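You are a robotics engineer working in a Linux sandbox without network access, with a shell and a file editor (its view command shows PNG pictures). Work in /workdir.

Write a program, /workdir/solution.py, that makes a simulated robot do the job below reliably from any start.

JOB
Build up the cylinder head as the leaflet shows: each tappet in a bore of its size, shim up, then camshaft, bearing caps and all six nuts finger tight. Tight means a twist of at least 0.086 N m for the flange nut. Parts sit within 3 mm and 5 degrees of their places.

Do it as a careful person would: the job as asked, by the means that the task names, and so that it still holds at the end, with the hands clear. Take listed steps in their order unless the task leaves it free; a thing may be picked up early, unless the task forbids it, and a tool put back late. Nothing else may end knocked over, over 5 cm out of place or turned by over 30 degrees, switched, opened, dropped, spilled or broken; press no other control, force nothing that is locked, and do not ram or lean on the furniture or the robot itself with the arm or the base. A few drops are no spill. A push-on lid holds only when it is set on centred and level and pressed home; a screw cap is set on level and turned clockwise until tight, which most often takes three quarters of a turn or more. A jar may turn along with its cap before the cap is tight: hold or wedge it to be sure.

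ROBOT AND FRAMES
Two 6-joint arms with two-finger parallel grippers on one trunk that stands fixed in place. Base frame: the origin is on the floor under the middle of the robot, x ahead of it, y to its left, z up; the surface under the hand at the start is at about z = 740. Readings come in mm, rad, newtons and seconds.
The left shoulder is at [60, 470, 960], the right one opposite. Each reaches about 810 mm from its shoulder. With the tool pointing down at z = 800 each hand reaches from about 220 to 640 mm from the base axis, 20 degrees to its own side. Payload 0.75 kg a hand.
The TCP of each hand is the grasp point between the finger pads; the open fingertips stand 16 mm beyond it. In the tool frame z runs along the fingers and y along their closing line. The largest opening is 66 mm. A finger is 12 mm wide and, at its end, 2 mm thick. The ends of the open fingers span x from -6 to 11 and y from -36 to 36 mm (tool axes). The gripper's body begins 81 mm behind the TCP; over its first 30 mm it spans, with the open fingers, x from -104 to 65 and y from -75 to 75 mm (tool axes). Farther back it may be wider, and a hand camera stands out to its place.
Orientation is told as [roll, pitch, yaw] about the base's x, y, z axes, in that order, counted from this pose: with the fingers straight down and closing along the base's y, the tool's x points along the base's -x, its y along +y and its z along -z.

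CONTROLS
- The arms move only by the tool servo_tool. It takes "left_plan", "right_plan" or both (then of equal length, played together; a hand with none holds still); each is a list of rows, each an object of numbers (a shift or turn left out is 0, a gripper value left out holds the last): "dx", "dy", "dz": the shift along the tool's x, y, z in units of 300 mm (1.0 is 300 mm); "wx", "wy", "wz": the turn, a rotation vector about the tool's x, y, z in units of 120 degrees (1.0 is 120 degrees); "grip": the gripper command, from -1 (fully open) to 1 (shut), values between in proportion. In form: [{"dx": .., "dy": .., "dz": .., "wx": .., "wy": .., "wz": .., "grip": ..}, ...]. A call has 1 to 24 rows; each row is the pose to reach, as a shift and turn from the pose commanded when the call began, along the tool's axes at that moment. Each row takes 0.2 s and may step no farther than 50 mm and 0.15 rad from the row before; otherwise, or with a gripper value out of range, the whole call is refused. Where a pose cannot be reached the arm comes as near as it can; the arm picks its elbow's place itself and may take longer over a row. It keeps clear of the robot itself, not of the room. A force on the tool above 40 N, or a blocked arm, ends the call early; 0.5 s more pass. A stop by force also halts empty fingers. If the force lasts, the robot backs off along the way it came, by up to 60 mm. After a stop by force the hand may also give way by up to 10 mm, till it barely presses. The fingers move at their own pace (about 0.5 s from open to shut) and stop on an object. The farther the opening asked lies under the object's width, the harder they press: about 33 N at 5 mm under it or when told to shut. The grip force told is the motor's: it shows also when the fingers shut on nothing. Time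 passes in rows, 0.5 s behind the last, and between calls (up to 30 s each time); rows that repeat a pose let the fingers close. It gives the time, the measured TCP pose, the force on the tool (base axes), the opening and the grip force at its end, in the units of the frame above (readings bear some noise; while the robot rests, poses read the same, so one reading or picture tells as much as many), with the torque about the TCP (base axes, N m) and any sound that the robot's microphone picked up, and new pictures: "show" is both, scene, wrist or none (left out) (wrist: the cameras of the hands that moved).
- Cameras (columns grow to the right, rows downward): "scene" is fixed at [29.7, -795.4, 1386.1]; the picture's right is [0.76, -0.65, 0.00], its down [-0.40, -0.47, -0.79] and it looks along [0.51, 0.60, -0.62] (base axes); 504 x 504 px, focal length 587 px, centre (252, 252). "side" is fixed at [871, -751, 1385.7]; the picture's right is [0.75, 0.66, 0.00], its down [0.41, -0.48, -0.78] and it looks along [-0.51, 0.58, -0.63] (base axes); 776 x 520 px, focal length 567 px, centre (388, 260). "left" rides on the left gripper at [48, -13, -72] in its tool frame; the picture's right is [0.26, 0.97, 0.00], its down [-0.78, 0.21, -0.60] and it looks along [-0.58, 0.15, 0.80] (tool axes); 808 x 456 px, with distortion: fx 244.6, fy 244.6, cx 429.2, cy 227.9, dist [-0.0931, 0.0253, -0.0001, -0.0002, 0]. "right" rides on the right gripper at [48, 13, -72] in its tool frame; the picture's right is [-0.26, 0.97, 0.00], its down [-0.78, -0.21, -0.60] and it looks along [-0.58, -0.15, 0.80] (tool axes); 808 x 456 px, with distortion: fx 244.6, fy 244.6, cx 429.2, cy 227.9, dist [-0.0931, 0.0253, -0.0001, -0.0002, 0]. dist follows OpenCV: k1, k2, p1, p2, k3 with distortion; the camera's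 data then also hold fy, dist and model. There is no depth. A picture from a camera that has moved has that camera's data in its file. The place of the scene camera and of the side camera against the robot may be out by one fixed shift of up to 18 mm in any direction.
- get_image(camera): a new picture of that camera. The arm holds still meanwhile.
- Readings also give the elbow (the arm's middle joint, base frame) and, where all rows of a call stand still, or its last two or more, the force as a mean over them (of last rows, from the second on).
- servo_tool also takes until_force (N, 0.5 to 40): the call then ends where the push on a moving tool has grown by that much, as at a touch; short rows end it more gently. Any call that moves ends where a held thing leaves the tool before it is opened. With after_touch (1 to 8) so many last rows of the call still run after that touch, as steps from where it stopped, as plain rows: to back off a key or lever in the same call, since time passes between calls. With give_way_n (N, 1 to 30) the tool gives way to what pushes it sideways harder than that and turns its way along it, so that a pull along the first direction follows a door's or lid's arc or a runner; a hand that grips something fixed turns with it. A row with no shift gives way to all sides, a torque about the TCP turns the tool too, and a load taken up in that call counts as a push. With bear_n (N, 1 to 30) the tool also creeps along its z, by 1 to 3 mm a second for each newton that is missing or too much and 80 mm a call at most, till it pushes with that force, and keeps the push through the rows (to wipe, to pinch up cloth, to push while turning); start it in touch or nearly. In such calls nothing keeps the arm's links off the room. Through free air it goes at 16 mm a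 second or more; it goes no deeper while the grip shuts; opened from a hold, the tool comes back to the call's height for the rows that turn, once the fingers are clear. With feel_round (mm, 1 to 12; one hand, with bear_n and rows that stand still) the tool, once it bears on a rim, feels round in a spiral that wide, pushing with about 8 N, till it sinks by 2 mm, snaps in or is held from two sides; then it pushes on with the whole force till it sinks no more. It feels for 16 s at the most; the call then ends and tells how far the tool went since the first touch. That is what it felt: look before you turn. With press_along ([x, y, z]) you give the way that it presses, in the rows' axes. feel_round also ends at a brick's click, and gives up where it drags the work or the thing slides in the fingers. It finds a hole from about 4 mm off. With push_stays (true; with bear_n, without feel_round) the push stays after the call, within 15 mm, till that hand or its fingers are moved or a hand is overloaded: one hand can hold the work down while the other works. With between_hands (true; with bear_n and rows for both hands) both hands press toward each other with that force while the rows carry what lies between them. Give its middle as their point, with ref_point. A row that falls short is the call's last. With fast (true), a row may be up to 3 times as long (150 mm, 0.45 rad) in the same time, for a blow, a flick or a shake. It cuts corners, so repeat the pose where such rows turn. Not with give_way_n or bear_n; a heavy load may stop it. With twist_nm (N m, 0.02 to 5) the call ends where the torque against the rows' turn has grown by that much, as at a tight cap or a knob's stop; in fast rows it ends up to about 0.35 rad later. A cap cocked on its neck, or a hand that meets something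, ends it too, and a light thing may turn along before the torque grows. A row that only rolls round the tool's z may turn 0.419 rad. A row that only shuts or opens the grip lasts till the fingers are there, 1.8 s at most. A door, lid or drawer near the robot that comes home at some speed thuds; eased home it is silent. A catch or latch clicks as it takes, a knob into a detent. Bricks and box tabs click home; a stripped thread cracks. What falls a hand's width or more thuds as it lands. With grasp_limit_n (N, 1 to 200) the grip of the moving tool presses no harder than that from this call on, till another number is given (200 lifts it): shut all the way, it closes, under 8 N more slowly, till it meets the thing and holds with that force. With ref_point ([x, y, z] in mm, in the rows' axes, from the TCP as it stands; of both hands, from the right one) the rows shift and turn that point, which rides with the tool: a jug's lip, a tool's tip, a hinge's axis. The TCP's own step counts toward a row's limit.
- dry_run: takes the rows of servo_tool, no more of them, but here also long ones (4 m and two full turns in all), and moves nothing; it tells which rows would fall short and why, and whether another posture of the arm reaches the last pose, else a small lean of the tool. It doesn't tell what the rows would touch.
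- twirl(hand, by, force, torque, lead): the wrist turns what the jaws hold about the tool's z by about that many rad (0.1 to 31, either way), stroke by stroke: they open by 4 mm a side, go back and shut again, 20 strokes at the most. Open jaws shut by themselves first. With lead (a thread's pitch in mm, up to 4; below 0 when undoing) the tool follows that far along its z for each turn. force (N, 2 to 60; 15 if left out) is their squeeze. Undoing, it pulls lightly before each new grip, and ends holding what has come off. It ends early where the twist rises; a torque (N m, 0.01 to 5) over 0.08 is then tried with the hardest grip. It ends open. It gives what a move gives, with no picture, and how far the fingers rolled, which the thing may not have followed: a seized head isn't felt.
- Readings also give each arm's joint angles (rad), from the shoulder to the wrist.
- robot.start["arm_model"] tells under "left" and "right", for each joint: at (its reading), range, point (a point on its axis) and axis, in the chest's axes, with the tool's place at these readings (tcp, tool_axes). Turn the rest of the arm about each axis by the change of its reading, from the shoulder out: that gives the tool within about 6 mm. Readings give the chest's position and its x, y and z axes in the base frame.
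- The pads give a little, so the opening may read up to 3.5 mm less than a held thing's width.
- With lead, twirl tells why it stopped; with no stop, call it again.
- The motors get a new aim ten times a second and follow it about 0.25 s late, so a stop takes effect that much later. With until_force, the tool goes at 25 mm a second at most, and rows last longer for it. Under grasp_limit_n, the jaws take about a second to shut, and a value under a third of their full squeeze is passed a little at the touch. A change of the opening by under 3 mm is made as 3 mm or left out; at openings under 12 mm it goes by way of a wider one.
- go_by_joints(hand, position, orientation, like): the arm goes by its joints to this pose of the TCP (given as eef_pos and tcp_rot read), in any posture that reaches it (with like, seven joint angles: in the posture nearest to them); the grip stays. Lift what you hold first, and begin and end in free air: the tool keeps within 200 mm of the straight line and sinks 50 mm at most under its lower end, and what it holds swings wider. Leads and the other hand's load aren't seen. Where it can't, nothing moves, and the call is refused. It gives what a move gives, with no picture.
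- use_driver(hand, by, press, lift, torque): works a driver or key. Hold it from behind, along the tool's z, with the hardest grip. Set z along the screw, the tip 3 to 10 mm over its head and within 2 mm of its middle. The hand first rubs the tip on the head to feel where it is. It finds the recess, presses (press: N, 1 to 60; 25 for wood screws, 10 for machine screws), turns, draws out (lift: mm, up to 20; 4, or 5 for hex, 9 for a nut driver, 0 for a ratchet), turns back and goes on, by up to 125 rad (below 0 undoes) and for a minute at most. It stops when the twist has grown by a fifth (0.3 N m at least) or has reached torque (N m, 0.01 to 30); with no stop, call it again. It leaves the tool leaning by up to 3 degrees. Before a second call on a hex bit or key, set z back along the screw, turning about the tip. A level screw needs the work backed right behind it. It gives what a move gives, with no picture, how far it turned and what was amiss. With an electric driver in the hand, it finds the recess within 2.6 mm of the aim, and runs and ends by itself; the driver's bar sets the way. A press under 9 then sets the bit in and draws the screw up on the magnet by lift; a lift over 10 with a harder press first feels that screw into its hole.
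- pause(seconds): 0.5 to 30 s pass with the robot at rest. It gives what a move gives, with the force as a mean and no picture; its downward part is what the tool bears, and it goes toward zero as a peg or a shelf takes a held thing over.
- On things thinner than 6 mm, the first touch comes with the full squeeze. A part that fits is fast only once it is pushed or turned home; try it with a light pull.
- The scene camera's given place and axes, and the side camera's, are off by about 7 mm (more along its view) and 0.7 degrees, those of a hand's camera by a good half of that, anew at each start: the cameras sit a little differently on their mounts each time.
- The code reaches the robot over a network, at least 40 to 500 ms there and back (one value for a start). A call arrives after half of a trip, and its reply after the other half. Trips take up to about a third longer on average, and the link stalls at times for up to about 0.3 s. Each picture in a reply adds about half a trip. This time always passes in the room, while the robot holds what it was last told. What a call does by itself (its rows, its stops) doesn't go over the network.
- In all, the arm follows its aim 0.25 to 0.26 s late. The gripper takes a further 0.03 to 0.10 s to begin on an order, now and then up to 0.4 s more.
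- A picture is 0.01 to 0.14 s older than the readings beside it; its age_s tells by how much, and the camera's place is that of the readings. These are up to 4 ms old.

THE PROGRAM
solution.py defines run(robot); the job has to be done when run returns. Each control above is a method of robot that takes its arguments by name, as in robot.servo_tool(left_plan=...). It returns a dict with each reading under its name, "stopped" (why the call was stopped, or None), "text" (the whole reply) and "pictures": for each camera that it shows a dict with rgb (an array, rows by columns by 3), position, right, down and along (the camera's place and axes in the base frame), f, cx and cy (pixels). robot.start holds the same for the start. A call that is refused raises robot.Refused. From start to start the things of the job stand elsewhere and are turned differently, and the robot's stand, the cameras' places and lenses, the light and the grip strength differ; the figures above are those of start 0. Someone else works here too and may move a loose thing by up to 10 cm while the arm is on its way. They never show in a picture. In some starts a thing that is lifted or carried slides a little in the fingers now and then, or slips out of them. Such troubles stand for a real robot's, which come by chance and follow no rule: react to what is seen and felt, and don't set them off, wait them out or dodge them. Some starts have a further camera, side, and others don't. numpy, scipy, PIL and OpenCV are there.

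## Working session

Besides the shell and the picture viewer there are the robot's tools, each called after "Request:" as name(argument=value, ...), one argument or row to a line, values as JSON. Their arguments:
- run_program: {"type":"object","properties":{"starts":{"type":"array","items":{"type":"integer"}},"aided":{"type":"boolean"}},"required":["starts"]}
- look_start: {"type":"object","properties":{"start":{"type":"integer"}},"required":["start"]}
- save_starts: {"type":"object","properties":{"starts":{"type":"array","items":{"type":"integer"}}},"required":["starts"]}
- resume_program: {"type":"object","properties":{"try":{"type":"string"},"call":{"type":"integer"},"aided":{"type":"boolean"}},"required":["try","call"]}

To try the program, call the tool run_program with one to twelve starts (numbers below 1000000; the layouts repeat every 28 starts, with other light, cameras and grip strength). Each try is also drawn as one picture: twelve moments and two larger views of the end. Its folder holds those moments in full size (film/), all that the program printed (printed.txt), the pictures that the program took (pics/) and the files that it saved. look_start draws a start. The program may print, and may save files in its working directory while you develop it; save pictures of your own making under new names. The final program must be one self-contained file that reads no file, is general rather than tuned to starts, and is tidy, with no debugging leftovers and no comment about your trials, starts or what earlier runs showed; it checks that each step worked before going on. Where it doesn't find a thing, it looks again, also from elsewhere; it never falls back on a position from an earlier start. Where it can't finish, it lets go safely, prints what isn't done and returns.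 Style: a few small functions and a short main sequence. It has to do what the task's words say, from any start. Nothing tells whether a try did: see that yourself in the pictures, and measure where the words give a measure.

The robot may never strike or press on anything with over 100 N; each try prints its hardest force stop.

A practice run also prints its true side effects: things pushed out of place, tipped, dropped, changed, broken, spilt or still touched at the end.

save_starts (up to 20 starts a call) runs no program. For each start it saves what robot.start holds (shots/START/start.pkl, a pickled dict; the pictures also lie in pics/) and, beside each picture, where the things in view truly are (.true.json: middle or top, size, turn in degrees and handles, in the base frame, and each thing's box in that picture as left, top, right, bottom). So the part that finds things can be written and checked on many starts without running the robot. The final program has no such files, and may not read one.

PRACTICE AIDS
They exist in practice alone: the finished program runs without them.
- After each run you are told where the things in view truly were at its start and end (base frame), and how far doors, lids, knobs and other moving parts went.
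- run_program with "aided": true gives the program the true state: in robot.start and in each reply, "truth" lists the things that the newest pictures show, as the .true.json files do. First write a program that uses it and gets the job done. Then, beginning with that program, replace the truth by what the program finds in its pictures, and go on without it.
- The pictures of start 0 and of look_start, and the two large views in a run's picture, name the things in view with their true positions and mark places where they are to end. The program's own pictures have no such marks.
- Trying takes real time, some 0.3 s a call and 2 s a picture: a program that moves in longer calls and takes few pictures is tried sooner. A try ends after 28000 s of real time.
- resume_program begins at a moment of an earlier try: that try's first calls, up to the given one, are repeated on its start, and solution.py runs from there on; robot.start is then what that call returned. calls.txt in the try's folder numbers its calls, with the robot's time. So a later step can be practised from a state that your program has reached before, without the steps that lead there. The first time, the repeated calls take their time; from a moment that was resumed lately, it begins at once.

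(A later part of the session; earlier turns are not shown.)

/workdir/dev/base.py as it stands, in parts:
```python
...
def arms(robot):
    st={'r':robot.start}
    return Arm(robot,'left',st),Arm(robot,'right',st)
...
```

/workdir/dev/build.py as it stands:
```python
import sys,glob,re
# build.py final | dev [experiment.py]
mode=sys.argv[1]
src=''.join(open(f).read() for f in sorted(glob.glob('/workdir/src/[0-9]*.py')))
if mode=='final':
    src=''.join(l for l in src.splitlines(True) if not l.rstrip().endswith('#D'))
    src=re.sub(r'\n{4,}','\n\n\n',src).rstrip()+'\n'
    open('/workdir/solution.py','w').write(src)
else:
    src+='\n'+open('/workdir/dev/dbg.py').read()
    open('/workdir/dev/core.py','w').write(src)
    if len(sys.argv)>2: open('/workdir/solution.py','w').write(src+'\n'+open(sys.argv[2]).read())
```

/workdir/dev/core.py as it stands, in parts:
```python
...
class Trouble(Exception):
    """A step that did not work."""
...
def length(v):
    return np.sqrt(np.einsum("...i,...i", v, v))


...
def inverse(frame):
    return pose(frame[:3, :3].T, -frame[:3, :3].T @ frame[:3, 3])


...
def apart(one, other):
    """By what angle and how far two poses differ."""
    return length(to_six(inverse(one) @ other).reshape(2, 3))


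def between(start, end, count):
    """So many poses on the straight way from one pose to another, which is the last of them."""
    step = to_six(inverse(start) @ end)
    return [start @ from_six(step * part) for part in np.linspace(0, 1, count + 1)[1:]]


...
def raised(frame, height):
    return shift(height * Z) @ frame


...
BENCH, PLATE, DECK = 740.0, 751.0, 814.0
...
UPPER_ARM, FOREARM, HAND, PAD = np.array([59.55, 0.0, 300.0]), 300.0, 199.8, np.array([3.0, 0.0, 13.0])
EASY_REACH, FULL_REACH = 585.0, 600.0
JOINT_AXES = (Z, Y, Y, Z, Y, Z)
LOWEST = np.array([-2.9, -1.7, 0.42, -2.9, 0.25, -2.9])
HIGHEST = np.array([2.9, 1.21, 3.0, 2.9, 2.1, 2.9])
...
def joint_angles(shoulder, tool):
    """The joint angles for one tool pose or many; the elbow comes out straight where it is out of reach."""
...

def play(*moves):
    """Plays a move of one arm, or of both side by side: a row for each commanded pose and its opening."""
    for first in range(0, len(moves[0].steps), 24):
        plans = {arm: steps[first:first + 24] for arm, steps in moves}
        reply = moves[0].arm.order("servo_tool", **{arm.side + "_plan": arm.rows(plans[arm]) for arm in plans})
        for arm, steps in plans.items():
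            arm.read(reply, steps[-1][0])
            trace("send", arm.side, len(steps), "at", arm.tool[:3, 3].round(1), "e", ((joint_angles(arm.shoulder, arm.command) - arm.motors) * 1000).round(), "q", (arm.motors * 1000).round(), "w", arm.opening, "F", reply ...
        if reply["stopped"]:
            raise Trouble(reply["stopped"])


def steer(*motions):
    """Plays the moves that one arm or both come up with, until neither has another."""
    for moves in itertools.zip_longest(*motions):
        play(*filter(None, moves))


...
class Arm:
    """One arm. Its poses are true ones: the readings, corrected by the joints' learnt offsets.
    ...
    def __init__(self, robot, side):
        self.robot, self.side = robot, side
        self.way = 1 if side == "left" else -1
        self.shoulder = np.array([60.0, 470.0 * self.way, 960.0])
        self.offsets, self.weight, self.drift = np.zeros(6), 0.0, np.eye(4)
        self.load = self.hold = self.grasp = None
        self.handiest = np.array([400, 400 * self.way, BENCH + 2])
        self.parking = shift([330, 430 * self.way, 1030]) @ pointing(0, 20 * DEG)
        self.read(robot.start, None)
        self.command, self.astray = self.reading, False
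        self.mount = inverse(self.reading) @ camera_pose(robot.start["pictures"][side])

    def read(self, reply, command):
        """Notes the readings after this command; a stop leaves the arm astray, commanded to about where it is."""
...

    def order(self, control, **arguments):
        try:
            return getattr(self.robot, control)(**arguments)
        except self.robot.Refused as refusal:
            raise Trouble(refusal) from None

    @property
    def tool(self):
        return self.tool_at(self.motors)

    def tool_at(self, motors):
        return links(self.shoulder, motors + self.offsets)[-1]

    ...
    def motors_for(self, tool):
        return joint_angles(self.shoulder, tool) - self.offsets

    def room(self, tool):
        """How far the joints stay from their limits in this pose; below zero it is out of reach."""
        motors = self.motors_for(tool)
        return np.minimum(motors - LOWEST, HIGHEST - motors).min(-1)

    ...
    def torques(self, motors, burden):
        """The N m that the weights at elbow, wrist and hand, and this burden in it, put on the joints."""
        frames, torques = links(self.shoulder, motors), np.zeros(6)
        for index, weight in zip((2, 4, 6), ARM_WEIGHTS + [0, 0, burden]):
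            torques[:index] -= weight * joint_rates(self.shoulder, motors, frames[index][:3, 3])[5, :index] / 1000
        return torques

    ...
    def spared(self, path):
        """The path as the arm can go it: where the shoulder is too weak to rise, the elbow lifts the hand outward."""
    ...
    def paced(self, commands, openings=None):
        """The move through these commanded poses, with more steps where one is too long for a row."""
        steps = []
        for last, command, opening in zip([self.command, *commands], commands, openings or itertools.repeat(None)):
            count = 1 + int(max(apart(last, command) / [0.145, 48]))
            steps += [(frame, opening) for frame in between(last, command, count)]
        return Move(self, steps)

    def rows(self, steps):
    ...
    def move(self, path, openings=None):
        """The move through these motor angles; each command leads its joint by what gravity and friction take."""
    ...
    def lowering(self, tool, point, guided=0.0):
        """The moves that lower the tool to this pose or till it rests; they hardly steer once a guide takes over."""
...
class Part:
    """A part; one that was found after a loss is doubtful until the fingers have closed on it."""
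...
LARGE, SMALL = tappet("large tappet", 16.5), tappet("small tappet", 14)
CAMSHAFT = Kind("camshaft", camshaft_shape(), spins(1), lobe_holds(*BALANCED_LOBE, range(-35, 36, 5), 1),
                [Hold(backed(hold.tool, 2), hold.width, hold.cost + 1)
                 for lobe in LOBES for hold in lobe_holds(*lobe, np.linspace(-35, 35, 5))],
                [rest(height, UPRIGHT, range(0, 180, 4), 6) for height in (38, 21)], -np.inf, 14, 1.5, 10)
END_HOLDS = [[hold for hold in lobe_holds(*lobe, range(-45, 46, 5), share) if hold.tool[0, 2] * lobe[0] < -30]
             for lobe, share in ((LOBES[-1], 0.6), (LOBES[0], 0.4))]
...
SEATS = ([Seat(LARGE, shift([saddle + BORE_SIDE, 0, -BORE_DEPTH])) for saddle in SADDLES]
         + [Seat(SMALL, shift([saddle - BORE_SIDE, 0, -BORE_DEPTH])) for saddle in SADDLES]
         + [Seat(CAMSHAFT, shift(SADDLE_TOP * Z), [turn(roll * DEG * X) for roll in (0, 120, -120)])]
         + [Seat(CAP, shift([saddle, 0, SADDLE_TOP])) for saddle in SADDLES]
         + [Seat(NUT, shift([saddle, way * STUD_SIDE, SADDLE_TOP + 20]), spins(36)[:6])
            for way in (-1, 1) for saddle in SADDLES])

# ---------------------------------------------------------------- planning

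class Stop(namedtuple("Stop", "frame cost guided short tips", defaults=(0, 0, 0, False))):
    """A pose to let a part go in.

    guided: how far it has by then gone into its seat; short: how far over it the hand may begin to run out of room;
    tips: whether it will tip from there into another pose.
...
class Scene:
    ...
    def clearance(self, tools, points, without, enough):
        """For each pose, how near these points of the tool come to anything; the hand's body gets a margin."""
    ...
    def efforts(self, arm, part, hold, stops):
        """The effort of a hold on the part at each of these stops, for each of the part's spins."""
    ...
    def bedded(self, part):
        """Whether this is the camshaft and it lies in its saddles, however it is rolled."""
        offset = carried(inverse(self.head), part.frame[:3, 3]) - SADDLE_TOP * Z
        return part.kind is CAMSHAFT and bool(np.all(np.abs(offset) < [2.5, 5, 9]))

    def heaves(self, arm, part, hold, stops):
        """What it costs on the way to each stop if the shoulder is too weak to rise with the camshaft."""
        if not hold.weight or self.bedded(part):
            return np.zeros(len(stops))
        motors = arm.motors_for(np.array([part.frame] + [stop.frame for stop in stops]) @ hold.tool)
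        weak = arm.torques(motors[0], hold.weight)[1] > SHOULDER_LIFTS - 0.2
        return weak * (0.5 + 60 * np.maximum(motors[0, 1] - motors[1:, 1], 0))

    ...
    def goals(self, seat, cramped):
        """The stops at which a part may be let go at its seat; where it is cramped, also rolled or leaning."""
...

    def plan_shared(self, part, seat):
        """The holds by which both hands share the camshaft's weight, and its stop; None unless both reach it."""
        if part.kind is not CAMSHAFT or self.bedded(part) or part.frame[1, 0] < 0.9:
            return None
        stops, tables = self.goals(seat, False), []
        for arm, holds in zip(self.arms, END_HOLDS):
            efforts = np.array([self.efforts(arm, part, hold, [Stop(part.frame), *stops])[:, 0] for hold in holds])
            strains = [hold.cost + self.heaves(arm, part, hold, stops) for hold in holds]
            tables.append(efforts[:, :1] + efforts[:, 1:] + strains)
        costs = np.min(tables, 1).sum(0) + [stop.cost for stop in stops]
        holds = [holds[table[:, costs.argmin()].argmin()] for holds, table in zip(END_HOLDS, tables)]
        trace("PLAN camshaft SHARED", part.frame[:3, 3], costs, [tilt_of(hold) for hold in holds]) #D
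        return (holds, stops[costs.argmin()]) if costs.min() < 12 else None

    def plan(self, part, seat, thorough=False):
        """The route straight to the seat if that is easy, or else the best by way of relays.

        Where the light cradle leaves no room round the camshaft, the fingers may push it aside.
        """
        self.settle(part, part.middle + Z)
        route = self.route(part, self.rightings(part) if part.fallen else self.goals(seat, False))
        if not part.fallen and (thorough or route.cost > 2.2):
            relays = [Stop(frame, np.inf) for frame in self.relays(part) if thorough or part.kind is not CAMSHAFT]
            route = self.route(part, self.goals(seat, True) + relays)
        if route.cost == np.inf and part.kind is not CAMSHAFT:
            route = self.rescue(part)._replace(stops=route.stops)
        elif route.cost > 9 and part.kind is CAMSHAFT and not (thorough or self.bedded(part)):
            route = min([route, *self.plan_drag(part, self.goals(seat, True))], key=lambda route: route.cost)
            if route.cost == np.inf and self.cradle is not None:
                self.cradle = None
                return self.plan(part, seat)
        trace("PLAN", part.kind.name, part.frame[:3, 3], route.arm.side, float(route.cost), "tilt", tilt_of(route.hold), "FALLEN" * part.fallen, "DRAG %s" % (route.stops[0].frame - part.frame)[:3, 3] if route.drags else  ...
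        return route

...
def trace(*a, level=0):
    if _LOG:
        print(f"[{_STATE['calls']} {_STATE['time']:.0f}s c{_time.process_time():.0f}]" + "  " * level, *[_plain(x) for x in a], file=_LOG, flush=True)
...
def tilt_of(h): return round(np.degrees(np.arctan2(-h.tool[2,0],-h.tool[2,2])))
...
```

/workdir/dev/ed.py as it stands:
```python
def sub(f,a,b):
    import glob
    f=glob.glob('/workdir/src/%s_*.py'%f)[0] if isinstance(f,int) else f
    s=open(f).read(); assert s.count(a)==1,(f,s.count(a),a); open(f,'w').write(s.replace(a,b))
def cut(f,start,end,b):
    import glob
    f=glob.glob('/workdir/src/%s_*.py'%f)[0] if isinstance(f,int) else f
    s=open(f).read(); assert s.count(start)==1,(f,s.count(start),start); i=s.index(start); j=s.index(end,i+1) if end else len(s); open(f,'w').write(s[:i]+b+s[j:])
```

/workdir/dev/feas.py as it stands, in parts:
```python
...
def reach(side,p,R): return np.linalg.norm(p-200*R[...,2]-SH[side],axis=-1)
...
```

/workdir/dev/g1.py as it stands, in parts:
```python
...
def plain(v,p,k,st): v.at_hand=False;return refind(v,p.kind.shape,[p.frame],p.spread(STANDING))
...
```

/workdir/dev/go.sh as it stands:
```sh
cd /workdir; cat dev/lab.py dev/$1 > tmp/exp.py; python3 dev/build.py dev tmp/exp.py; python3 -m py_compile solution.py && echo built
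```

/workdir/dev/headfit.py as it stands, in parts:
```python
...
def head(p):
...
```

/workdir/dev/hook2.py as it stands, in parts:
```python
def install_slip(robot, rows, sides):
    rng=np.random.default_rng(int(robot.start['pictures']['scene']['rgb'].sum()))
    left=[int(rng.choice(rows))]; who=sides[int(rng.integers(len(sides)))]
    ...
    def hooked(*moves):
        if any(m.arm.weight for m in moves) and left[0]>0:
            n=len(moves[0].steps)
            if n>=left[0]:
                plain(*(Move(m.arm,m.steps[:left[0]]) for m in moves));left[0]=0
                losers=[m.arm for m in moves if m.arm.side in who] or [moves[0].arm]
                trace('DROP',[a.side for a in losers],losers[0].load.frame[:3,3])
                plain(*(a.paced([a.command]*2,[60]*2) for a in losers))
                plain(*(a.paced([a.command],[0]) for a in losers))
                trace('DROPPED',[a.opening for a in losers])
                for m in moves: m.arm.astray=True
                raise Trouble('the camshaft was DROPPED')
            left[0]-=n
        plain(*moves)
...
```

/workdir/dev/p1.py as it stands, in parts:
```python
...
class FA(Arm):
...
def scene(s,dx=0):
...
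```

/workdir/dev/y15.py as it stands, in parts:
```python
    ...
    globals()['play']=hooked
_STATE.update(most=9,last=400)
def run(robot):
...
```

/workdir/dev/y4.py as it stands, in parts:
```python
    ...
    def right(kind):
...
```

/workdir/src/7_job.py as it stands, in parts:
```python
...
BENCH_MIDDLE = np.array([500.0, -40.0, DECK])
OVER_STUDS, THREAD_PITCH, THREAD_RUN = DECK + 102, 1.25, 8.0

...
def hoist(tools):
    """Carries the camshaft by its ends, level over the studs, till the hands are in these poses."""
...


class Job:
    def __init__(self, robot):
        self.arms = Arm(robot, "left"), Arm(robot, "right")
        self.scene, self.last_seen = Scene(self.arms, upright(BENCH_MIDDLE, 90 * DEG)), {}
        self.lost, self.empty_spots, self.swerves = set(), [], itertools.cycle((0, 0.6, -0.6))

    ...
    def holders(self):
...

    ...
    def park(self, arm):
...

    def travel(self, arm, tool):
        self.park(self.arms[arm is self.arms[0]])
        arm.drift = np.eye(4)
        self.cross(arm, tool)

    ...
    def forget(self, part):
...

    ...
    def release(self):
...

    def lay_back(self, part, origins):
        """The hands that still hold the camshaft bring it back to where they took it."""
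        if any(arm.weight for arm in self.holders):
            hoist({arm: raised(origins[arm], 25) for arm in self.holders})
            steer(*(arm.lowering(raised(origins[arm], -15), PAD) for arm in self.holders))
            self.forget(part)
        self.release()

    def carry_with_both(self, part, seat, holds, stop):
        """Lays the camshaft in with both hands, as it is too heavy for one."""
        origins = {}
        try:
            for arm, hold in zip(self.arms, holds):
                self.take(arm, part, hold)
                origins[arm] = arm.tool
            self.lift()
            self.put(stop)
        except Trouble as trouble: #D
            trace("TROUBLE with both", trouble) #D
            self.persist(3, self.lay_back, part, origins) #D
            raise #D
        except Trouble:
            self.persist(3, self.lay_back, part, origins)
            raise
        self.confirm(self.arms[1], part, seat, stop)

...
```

View /workdir/runs/050_start3/film.png

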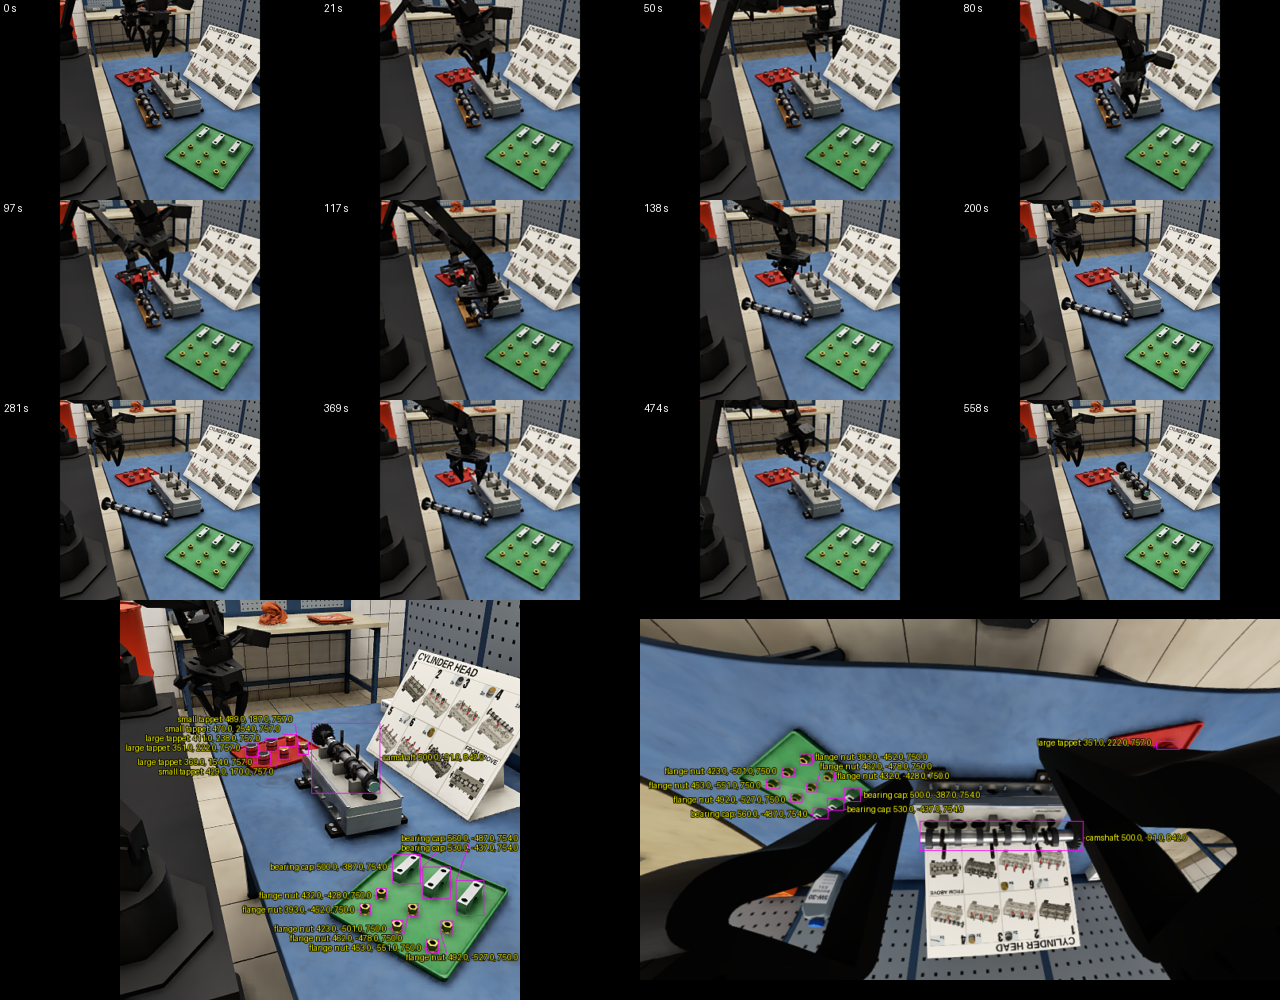

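```bash
cd /workdir && cp -r src tmp/src_050 && cat > tmp/e.py <<'EOF'
from ed import *
cut(4,'def play(*moves):','def steer(','''def play(*moves):
    """Plays a move of one arm, or of both side by side: a row for each commanded pose and its opening."""
    count = max(len(move.steps) for move in moves)
    for first in range(0, count, 24):
        plans = {arm: (steps + steps[-1:] * count)[first:min(first + 24, count)] for arm, steps in moves}
        reply = moves[0].arm.order("servo_tool", **{arm.side + "_plan": arm.rows(plans[arm]) for arm in plans})
        for arm, steps in plans.items():
            arm.read(reply, steps[-1][0])
            trace("send", arm.side, len(steps), "at", arm.tool[:3, 3].round(1), "e", ((joint_angles(arm.shoulder, arm.command) - arm.motors) * 1000).round(), "q", (arm.motors * 1000).round(), "w", arm.opening, "F", reply[arm.side + "_wrist_force"], reply["stopped"] or "", level=2) #D
        if reply["stopped"]:
            raise Trouble(reply["stopped"])


''')
EOF
dev/py ../tmp/e.py; grep -n "send\|TROUB\|DROP\|!!" runs/050_start12/trace.txt | sed -n '/\[13[3-9]/p;/\[140/p' | cut -c1-200; grep -n "send\|TROUB\|DROP\|!!" runs/050_start12/trace.txt | sed -n '/\[7[0-9]/p' | cut -c1-200
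```

```text
215:[134 285s c61]     send right 3 at [404.8 -126 789.1] e [-3 -3 -5 5 -3 -9] q [960 554 1962 -1378 487 -2416] w 33.6 F [-0.4, -0.1, 2.0] 
217:[135 286s c61]     send left 1 at [449.7 119.4 786.3] e [-1 -60 -1 -16 7 11] q [-572 634 1970 -2210 480 292] w 33.6 F [4.2, -3.9, -10.6] 
218:[135 286s c61]     send right 1 at [404.1 -125.6 789.8] e [-3 -56 -4 -6 1 -4] q [963 552 1961 -1370 491 -2421] w 33.6 F [4.6, 4.5, -9.3] 
219:[136 288s c62]     send left 6 at [449.8 120.1 821.5] e [0 -59 1 -14 10 5] q [-572 534 1983 -2062 430 129] w 33.6 F [6.3, -2.6, -11.1] 
220:[136 288s c62]     send right 6 at [403.5 -124.8 824.5] e [-4 -57 -11 -11 -1 -1] q [967 464 1957 -1203 521 -2605] w 33.6 F [-0.2, -0.2, -9.1] 
224:[139 294s c63]     send left 16 at [450.8 120.3 915.9] e [-1 -62 -13 -35 6 18] q [-571 306 1943 -1467 383 -511] w 33.6 F [1.8, -1.2, -9.6] 
225:[139 294s c63]     send right 16 at [403.3 -124.3 916.4] e [-0 -51 -17 -7 3 29] q [967 266 1893 -856 653 -3009] w 33.7 F [-0.1, 0.3, -8.2] 
226:[140 296s c63] !! reach ['right hand out of reach, approached as far as the arm can']
227:[140 296s c63]     send left 24 at [472.8 119.8 915.6] e [82 200 -456 462 206 -659] q [-546 356 1842 -1281 414 -707] w 33.6 F [-6.3, 4.1, -4.6] 
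228:[140 296s c63]     send right 24 at [423.9 -123.9 916.8] e [-276 237 -508 668 138 5342] q [914 291 1846 -798 614 -3054] w 34.2 F [-1.0, -2.1, -1.0] 
229:[140 296s c63] TROUBLE with both give rows for one hand, or as many for the one as for the other
230:[140 296s c63] TROUBLE give rows for one hand, or as many for the one as for the other
26:[24 41s c2]     send right 9 at [408.9 -146.7 1013.1] e [3 -2 -13 4 -9 -6] q [742 126 1632 16 949 -36] w 65.9 F [-5.3, -3.7, -1.1] 
37:[32 55s c3]     send right 6 at [467 -75.9 967.1] e [-4 -8 -10 6 4 -3] q [755 752 729 18 1573 847] w 65.9 F [-9.1, -8.7, -3.2] 
109:[70 139s c24]     send left 1 at [420.5 114.4 784.9] e [0 -63 -2 -4 5 -5] q [-597 595 1942 -1701 430 -460] w 33.6 F [5.3, -3.8, -10.8] 
110:[70 139s c24]     send right 1 at [394.9 -128.2 795.1] e [-0 -55 -8 3 -1 -5] q [838 496 1881 -320 418 -394] w 33.6 F [2.1, 3.2, -8.6] 
111:[71 141s c24]     send left 6 at [420.2 114.5 820.2] e [2 -59 -9 -14 12 7] q [-598 500 1948 -1515 426 -666] w 33.6 F [2.6, -1.6, -11.0] 
112:[71 141s c24]     send right 6 at [394.6 -127.9 830.4] e [-3 -53 -18 11 0 -14] q [841 417 1867 -273 506 -447] w 33.6 F [0.0, 0.3, -9.3] 
116:[74 144s c26]     send left 3 at [421 115 837.3] e [-1 -63 -16 -11 8 2] q [-597 458 1943 -1413 432 -777] w 33.6 F [0.2, -0.6, -10.3] 
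117:[74 144s c26]     send right 3 at [394.8 -127.5 846.6] e [-1 -55 -14 5 -4 -10] q [842 385 1853 -256 554 -465] w 33.6 F [0.1, -0.1, -8.8] 
118:[74 144s c26] DROP ['right'] [411.5 -10.7 832.7]
119:[75 146s c26]     send right 2 at [396 -125.9 853.7] e [-1 -41 -13 4 -3 -2] q [842 371 1852 -255 553 -473] w 59.6 F [-1.0, 1.1, -3.4] 
120:[76 147s c26] !! stopped stopped in row 1 (left hand): the held thing left the tool; the commanded pose is now the measured one
121:[76 147s c26]     send right 1 at [396.5 -124.4 855.1] e [0 0 0 0 0 0] q [842 370 1848 -248 552 -478] w 0.0 F [1.6, 1.2, 0.3] stopped in row 1 (left hand): the held thing left the tool; the comman
122:[76 147s c26] TROUBLE with both stopped in row 1 (left hand): the held thing left the tool; the commanded pose is now the measured one
123:[77 149s c26]     send right 5 at [397.9 -122 904.3] e [-2 -24 -14 7 11 -6] q [844 281 1805 -213 655 -525] w 0.0 F [-0.3, 0.2, -5.1] 
```

```bash
cd /workdir && cat dev/off.py dev/q2.py
```

```text
from p1 import *
def state(folder,name):
    d=pickle.load(open('/workdir/runs/%s/%s.pkl'%(folder,name),'rb'))
    S=Scene([FA('left'),FA('right')],d['head']);S.cradle=d['cradle'];S.first_places=[(KIND[k],f) for k,f in d['firsts']];S.bare_spots.update(d['bare'] if type(d.get('bare')) is dict else {})
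    for a,v in zip(S.arms,d['arms']): a.offsets=v['offsets']
    for v in d['parts']:
        p=Part(KIND[v['kind']],v['frame']);vars(p).update({**v,'kind':p.kind,'seat':None if v['seat'] is None else SEATS[v['seat']]});S.parts.append(p)
    return S
from p1 import *
import core
LOG=[]
def fake(*moves):
    for arm,path in moves: arm.motors=path[-1]
    LOG.append([m[1] for m in moves])
core.play=fake
FA.move=lambda arm,path,o=None:(arm,np.clip(arm.spared(path),LOWEST-.08,HIGHEST+[.08,0,.08,.08,.08,.08]))
print([len(h) for h in END_HOLDS])
for s in range(28):
    S=scene(s);part=next(p for p in S.parts if p.kind is CAMSHAFT);seat=SEATS[6];t0=time.time()
    S.parts=[p for p in S.parts if p.kind not in(LARGE,SMALL)]+[Part(x.kind,S.head@x.frame) for x in SEATS[:6]]
    stops=S.goals(seat,False);tables=[]
    for arm,holds in zip(S.arms,END_HOLDS):
        rows=[]
        for h in holds:
            e=S.efforts(arm,part,h,[Stop(part.frame),*stops])[:,0];arm.weight=h.weight
            weak=arm.torques(arm.motors_for(part.frame@h.tool))[1]>SHOULDER_LIFTS
            rows.append(e[0]+e[1:]+h.cost+weak*(.5+S.heaves(arm,part,h,stops)))
        tables.append(np.array(rows))
    costs=sum(t.min(0) for t in tables)+[x.cost for x in stops];i=costs.argmin()
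    if costs[i]==np.inf: print(s,'none',[t.min() for t in tables]);continue
    holds=[hs[t[:,i].argmin()] for hs,t in zip(END_HOLDS,tables)];o=''
    for arm,h in zip(S.arms,holds):
        arm.motors=arm.motors_for(part.frame@h.tool);o+=' | tq %.1f tilt %d roll %d'%(arm.torques(arm.motors)[1],np.degrees(np.arcsin(h.tool[0,2])),np.degrees(np.arctan2(-h.tool[1,2],-h.tool[2,2])))
    LOG.clear();T={a:raised(stops[i].frame@h.tool,37) for a,h in zip(S.arms,holds)}
    P=lambda:(S.arms[0].tool@inverse(holds[0].tool))[:3,3]
    for ends,ref in (({a:a.tool for a in T},part.frame),(T,stops[i].frame)):
        core.slide({a:raised(e,916-e[2,3]) for a,e in ends.items()});o+=' %s'%(P()-ref[:3,3])[:2].round()
    core.slide(T);o+=' %s'%(P()-ref[:3,3])[:2].round()
    paths=[np.concatenate([l[k] for l in LOG]) for k in (0,1)]
    d=[length((S.arms[0].tool_at(a)-S.arms[1].tool_at(b))[:3,3]) for a,b in zip(*paths)]
    gap=S.clearance(np.array([S.arms[0].tool_at(m)@inverse(holds[0].tool) for m in paths[0][6:]]),CAMSHAFT.shape.skin,part,20).min()
    print(s,'c%.1f'%costs[i],o,'d %.1f'%np.ptp(d),'gap %.0f'%gap,'elb',[p[:,2].min().round(2) for p in paths],'%.1fs'%(time.time()-t0),flush=True)
```

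```bash
cd /workdir && cat > tmp/e.py <<'EOF'
from ed import *
cut(6,'    def plan_shared(self','    def plan(self, part','''    def plan_shared(self, part, seat):
        """The holds by which both hands share the camshaft's weight, and its stop; None unless both reach it."""
        if part.kind is not CAMSHAFT or self.bedded(part) or part.frame[1, 0] < 0.9:
            return None
        stop, total, chosen = min(self.goals(seat, False), key=lambda stop: apart(stop.frame, part.frame)[0]), 0, []
        up, over = (raised(frame, OVER_STUDS - frame[2, 3]) for frame in (part.frame, stop.frame))
        way = between(part.frame, up, 8) + between(up, over, 8)
        for arm, holds in zip(self.arms, END_HOLDS):
            costs = [self.efforts(arm, part, hold, [Stop(part.frame), stop]).sum() + hold.cost
                     + self.heaves(arm, part, hold, [stop])[0] if arm.room(way @ hold.tool, WRIST).min() > 0.05
                     else np.inf for hold in holds]
            total, chosen = total + min(costs), [*chosen, holds[np.argmin(costs)]]
        trace("PLAN camshaft SHARED", part.frame[:3, 3], total, [tilt_of(hold) for hold in chosen]) #D
        return (chosen, stop) if total < 12 else None

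''')
sub(4,'''    def room(self, tool):
        """How far the joints stay from their limits in this pose; below zero it is out of reach."""
        motors = self.motors_for(tool)
        return np.minimum(motors - LOWEST, HIGHEST - motors).min(-1)''','''    def room(self, tool, joints=slice(6)):
        """How far these joints stay from their limits in this pose; below zero it is out of reach."""
        motors = self.motors_for(tool)
        return np.minimum(motors - LOWEST, HIGHEST - motors)[..., joints].min(-1)''')
sub(4,'JOINT_AXES = (Z, Y, Y, Z, Y, Z)','JOINT_AXES, WRIST = (Z, Y, Y, Z, Y, Z), slice(3, 6)')
sub(7,'OVER_STUDS, THREAD_PITCH, THREAD_RUN = DECK + 102, 1.25, 8.0','THREAD_PITCH, THREAD_RUN = 1.25, 8.0')
sub(6,'''# ---------------------------------------------------------------- planning

''','''# ---------------------------------------------------------------- planning

OVER_STUDS = DECK + 102


''')
# the other holder is read too
sub(4,'''    def order(self, control, **arguments):
        try:
            return getattr(self.robot, control)(**arguments)
        except self.robot.Refused as refusal:
            raise Trouble(refusal) from None
''','''    def order(self, control, **arguments):
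        try:
            reply = getattr(self.robot, control)(**arguments)
        except self.robot.Refused as refusal:
            raise Trouble(refusal) from None
        if self.other.load:
            self.other.read(reply, self.other.command)
        return reply
''')
sub(4,'self.load = self.hold = self.grasp = None','self.other = self.load = self.hold = self.grasp = None')
sub(7,'''        self.arms = Arm(robot, "left"), Arm(robot, "right")
''','''        self.arms = left, right = Arm(robot, "left"), Arm(robot, "right")
        left.other, right.other = right, left
''')
sub(7,'self.park(self.arms[arm is self.arms[0]])','self.park(arm.other)')
cut(7,'    def lay_back(self','    def carry_with_both(','''    def lay_down(self, part, origins):
        """Both hands bring the camshaft back to where they took it; a hand that is left with one end lowers that."""
        if any(arm.weight for arm in self.holders):
            if self.holders[1:]:
                hoist({arm: raised(origins[arm], 25) for arm in self.holders})
            below = {arm: raised(arm.tool, BENCH + 20 - arm.tool[2, 3]) for arm in self.holders}
            for _ in range(3):
                steer(*(arm.lowering(below[arm], PAD) for arm in below))
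            self.forget(part)
        self.release()

''')
s=open('/workdir/src/7_job.py').read().replace('self.lay_back','self.lay_down');open('/workdir/src/7_job.py','w').write(s)
EOF
dev/py ../tmp/e.py; cat dev/p1.py | head -40
```

```text
from core import *
import os,pickle,sys,time,core
lay=pickle.load(open('/workdir/tmp/layouts2.pkl','rb'))
class FA(Arm):
    def __init__(s,side):
        s.side=side;s.way=1 if side=='left' else -1;s.shoulder=np.array([60.,470*s.way,960]);s.offsets=np.zeros(6);s.load=None;s.weight=0;s.handiest=np.array([400,400*s.way,742.])
def scene(s,dx=0):
    H,th=lay[s];H=upright([H[0,3]+dx,H[1,3],DECK],90*DEG if H.shape!=(4,4) else heading(H))
    S=Scene([FA('left'),FA('right')],H)
    for t in th:
        k=KIND[t['name']]
        if k is CAMSHAFT:
            F=upright(t['centre'],np.radians(t['yaw']+180))@shift(-20.2*X)@turn(np.radians({1:126,4:-33}.get(s,0))*X)
            S.cradle=upright([*F[:2,3],PLATE],heading(F)) if t['centre'][2]>775 else upright([H[0,3]-167,H[1,3]-10,PLATE],90*DEG)
        else: F=upright([*t['centre'][:2],744],np.radians(t['yaw']))
        S.parts.append(Part(k,F));S.first_places.append((k,F))
    return S
def route(S,part,seat):
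    txt=''
    try:
        for k in range(5):
            c,arm,h,stops,_=S.plan(part,seat);p=S.choose_stop(arm,part,h,[Stop(part.frame,0,0)]).frame@h.tool
            st=S.choose_stop(arm,part,h,stops);q=st.frame@h.tool
            txt+='%s%d'%(arm.side[0],tilt_of(h))
            if part.fallen or seat.kind is CAMSHAFT: txt+='[%d,%d]'%tuple(round(180-np.degrees(lean(f))) for f in(p,q))
            e=S.effort(arm,np.array([p,q]),h.width,part).max()
            if e>.6: txt+='(%.1f)'%e
            l=np.degrees(lean(st.frame));txt+='/%d'%round(l) if l>1 else ''
            if st.guided: break
            part.frame=st.frame;txt+='d' if part.frame[2,3]>800 else 'c' if abs(part.frame[2,3]-751)<1 else 't'
    except Trouble: txt+='XXX'
    return txt
if __name__=='__main__':
  for s in map(int,sys.argv[1:]):
    S=scene(s);o=[];t0=time.time()
    for seat in SEATS[:int(os.environ.get('N',16))]:
        w=(S.head@seat.frame)[:3,3]
        part=min((p for p in S.parts if p.kind is seat.kind and not p.seat),key=lambda p:length(p.middle-w))
        txt=route(S,part,seat)
        part.frame=S.head@seat.frame;part.seat=seat
```

```bash
cd /workdir && python3 dev/build.py dev && cat > dev/q2.py <<'EOF'
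from p1 import *
import core
LOG=[]
def fake(*moves):
    for arm,path in moves: arm.motors=path[-1]
    LOG.append([m[1] for m in moves])
core.play=fake
FA.move=lambda arm,path,o=None:(arm,arm.spared(path))
for s in range(28):
    S=scene(s);part=next(p for p in S.parts if p.kind is CAMSHAFT);seat=SEATS[6];t0=time.time()
    S.parts=[p for p in S.parts if p.kind not in(LARGE,SMALL)]+[Part(x.kind,S.head@x.frame) for x in SEATS[:6]]
    r=S.plan_shared(part,seat);t1=time.time()-t0
    if not r: print(s,'none');continue
    holds,stop=r;o=''
    for arm,h in zip(S.arms,holds):
        arm.weight=h.weight
        arm.motors=arm.motors_for(part.frame@h.tool);o+=' | tq %.1f tilt %d roll %d'%(arm.torques(arm.motors,h.weight)[1],np.degrees(np.arcsin(h.tool[0,2])),np.degrees(np.arctan2(-h.tool[1,2],-h.tool[2,2])))
    LOG.clear();T={a:raised(stop.frame@h.tool,37) for a,h in zip(S.arms,holds)}
    hoist(T)
    paths=[np.concatenate([l[k] for l in LOG]) for k in (0,1)]
    d=[length((S.arms[0].tool_at(a)-S.arms[1].tool_at(b))[:3,3]) for a,b in zip(*paths)]
    gap=S.clearance(np.array([S.arms[0].tool_at(m)@inverse(holds[0].tool) for m in paths[0][6:]]),CAMSHAFT.shape.skin,part,20).min()
    print(s,o,'d %.1f'%np.ptp(d),'gap %.0f'%gap,'room',[np.minimum(p-LOWEST,HIGHEST-p).min(0)[1:].round(2) for p in paths],'%.1fs'%t1,flush=True)
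EOF
dev/py q2.py
```

```text
0  | tq 11.9 tilt -45 roll 10 | tq 6.7 tilt 14 roll 0 d 0.2 gap 1 room [array([0.37, 0.59, 1.29, 0.13, 1.05]), array([0.75, 0.73, 2.44, 0.26, 1.52])] 1.0s
1 none
2  | tq 10.8 tilt -14 roll 0 | tq 7.2 tilt 14 roll 0 d 0.1 gap 1 room [array([0.52, 0.66, 2.64, 0.41, 0.49]), array([0.77, 0.8 , 2.52, 0.22, 1.76])] 1.1s
3  | tq 13.1 tilt -20 roll 19 | tq 7.0 tilt 14 roll 0 d 0.0 gap 0 room [array([0.43, 0.5 , 2.7 , 0.29, 2.08]), array([0.69, 0.8 , 2.45, 0.32, 1.42])] 1.0s
4 none
5  | tq 11.7 tilt -20 roll 19 | tq 7.2 tilt 14 roll 0 d 0.3 gap 1 room [array([0.45, 0.58, 2.4 , 0.2 , 2.08]), array([0.7 , 0.82, 2.46, 0.33, 1.44])] 1.0s
6  | tq 11.5 tilt -14 roll 19 | tq 8.3 tilt 14 roll 0 d 0.7 gap 1 room [array([0.4 , 0.46, 2.81, 0.16, 2.  ]), array([0.45, 0.51, 2.58, 0.31, 1.73])] 0.9s
7  | tq 9.8 tilt -14 roll 0 | tq 9.9 tilt 20 roll 0 d 0.0 gap 1 room [array([0.59, 0.78, 2.56, 0.38, 1.78]), array([0.45, 0.54, 2.49, 0.4 , 0.69])] 1.0s
8  | tq 11.7 tilt -45 roll 10 | tq 7.9 tilt 14 roll 0 d 0.1 gap 1 room [array([0.43, 0.71, 1.23, 0.13, 1.3 ]), array([0.46, 0.53, 2.5 , 0.37, 0.93])] 0.9s
9  | tq 10.7 tilt -20 roll 0 | tq 6.6 tilt 14 roll 0 d 0.1 gap 1 room [array([0.43, 0.49, 2.52, 0.31, 0.51]), array([0.83, 0.7 , 2.48, 0.18, 1.64])] 1.1s
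10  | tq 9.4 tilt -14 roll 0 | tq 9.2 tilt 20 roll 0 d 0.0 gap 1 room [array([0.59, 0.77, 2.56, 0.32, 1.78]), array([0.46, 0.55, 2.46, 0.32, 0.66])] 1.0s
11  | tq 13.4 tilt -45 roll 20 | tq 8.8 tilt 14 roll 10 d 0.1 gap 1 room [array([0.21, 0.28, 1.56, 0.13, 1.09]), array([0.48, 0.59, 2.55, 0.27, 1.06])] 0.9s
12  | tq 10.8 tilt -39 roll 19 | tq 9.2 tilt 20 roll 10 d 0.3 gap 1 room [array([0.43, 0.68, 1.27, 0.19, 1.4 ]), array([0.3 , 0.25, 2.6 , 0.15, 0.66])] 0.8s
13  | tq 12.5 tilt -20 roll 20 | tq 7.5 tilt 14 roll 0 d 0.9 gap 1 room [array([0.45, 0.59, 2.81, 0.19, 0.66]), array([0.46, 0.53, 2.5 , 0.27, 0.73])] 0.9s
14  | tq 12.0 tilt -45 roll 20 | tq 8.9 tilt 14 roll 10 d 0.1 gap 1 room [array([0.21, 0.29, 1.13, 0.12, 1.19]), array([0.48, 0.57, 2.63, 0.25, 1.6 ])] 0.8s
15  | tq 10.1 tilt -14 roll 0 | tq 9.3 tilt 14 roll 0 d 0.1 gap 1 room [array([0.59, 0.77, 2.57, 0.41, 1.78]), array([0.42, 0.45, 2.63, 0.39, 0.53])] 0.9s
16  | tq 12.9 tilt -20 roll 19 | tq 8.2 tilt 14 roll 0 d 0.1 gap 1 room [array([0.27, 0.21, 2.63, 0.27, 2.  ]), array([0.54, 0.69, 2.51, 0.44, 1.03])] 1.0s
17  | tq 10.8 tilt -14 roll 0 | tq 8.3 tilt 14 roll 0 d 1.1 gap 1 room [array([0.49, 0.6 , 2.58, 0.49, 0.78]), array([0.53, 0.66, 2.64, 0.27, 1.84])] 0.9s
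18  | tq 11.0 tilt -14 roll 10 | tq 8.1 tilt 25 roll 0 d 0.0 gap 1 room [array([0.43, 0.49, 2.76, 0.27, 0.4 ]), array([0.42, 0.51, 2.14, 0.29, 0.95])] 0.9s
19  | tq 10.9 tilt -14 roll 0 | tq 7.1 tilt 14 roll 0 d 0.0 gap 1 room [array([0.5 , 0.6 , 2.68, 0.39, 2.01]), array([0.77, 0.78, 2.49, 0.24, 1.74])] 1.1s
20  | tq 11.3 tilt -20 roll 19 | tq 8.0 tilt 14 roll 0 d 0.6 gap 1 room [array([0.45, 0.58, 2.37, 0.16, 2.08]), array([0.7 , 0.97, 2.5 , 0.4 , 1.48])] 1.1s
21  | tq 12.0 tilt -14 roll 19 | tq 9.7 tilt 39 roll 19 d 0.0 gap 1 room [array([0.47, 0.6 , 2.81, 0.21, 1.75]), array([0.38, 0.58, 1.32, 0.17, 0.32])] 0.9s
22  | tq 11.5 tilt -20 roll 0 | tq 6.4 tilt 14 roll 0 d 0.1 gap 1 room [array([0.43, 0.49, 2.63, 0.33, 0.3 ]), array([0.84, 0.68, 2.42, 0.24, 1.52])] 1.1s
23  | tq 12.9 tilt -20 roll 20 | tq 8.6 tilt 14 roll 10 d 0.0 gap 1 room [array([0.23, 0.13, 2.79, 0.24, 0.52]), array([0.39, 0.41, 2.6 , 0.22, 0.95])] 0.9s
24  | tq 12.6 tilt -29 roll 10 | tq 5.3 tilt 14 roll -10 d 1.6 gap 1 room [array([0.45, 0.6 , 2.37, 0.23, 0.66]), array([0.79, 0.51, 2.27, 0.3 , 1.53])] 1.0s
25  | tq 11.4 tilt -14 roll 19 | tq 9.4 tilt 25 roll 10 d 0.0 gap 1 room [array([0.35, 0.36, 2.79, 0.15, 1.85]), array([0.34, 0.35, 2.29, 0.17, 0.92])] 0.8s
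26  | tq 11.7 tilt -14 roll 0 | tq 6.7 tilt 14 roll 0 d 0.4 gap 1 room [array([0.51, 0.62, 2.66, 0.51, 2.01]), array([0.77, 0.71, 2.49, 0.18, 1.76])] 1.1s
27  | tq 11.3 tilt -14 roll 19 | tq 10.1 tilt 14 roll 20 d 0.1 gap 1 room [array([0.36, 0.38, 2.7 , 0.15, 1.85]), array([0.42, 0.5 , 2.84, 0.15, 0.73])] 0.9s
```

```bash
cd /workdir && python3 - <<'EOF'
s=open('dev/hook2.py').read()
s=s.replace("""                for m in moves: m.arm.astray=True
""","""                plain(*(m.arm.paced([m.arm.reading]) for m in moves))
                for m in moves: m.arm.astray=True;m.arm.command=m.arm.reading
""")
open('dev/hook2.py','w').write(s)
t=open('dev/y15.py').read()
open('dev/y15.py','w').write(s+t[t.index('_STATE.update'):])
EOF
grep -n "commanded pose is now" -A1 /tmp/store/045_start189/trace.txt | cut -c1-200 | head; sh dev/go.sh y15.py
```

```text
577:[324 464s c57] !! stopped stopped in row 10 (left hand): the held thing left the tool; the commanded pose is now the measured one
578-[324 464s c57] !! sound ['heard: thud, thud']
579:[324 464s c57]     send left 10 at [495.6 -30.6 952.3] e [2 -45 -28 -2 12 8] q [-925 797 812 267 985 595] w 0.0 F [5.5, -7.8, 2.2] stopped in row 10 (left hand): the held thing left the tool; the 
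580:[324 464s c57] TROUBLE stopped in row 10 (left hand): the held thing left the tool; the commanded pose is now the measured one
581-[325 464s c57] LOST camshaft [502.5 -55.4 946.8] TRUE [212.0, -16.0, 174.0] yaw 115.0 tilt 120 off [290.8 -19.2 772.4]
built
```

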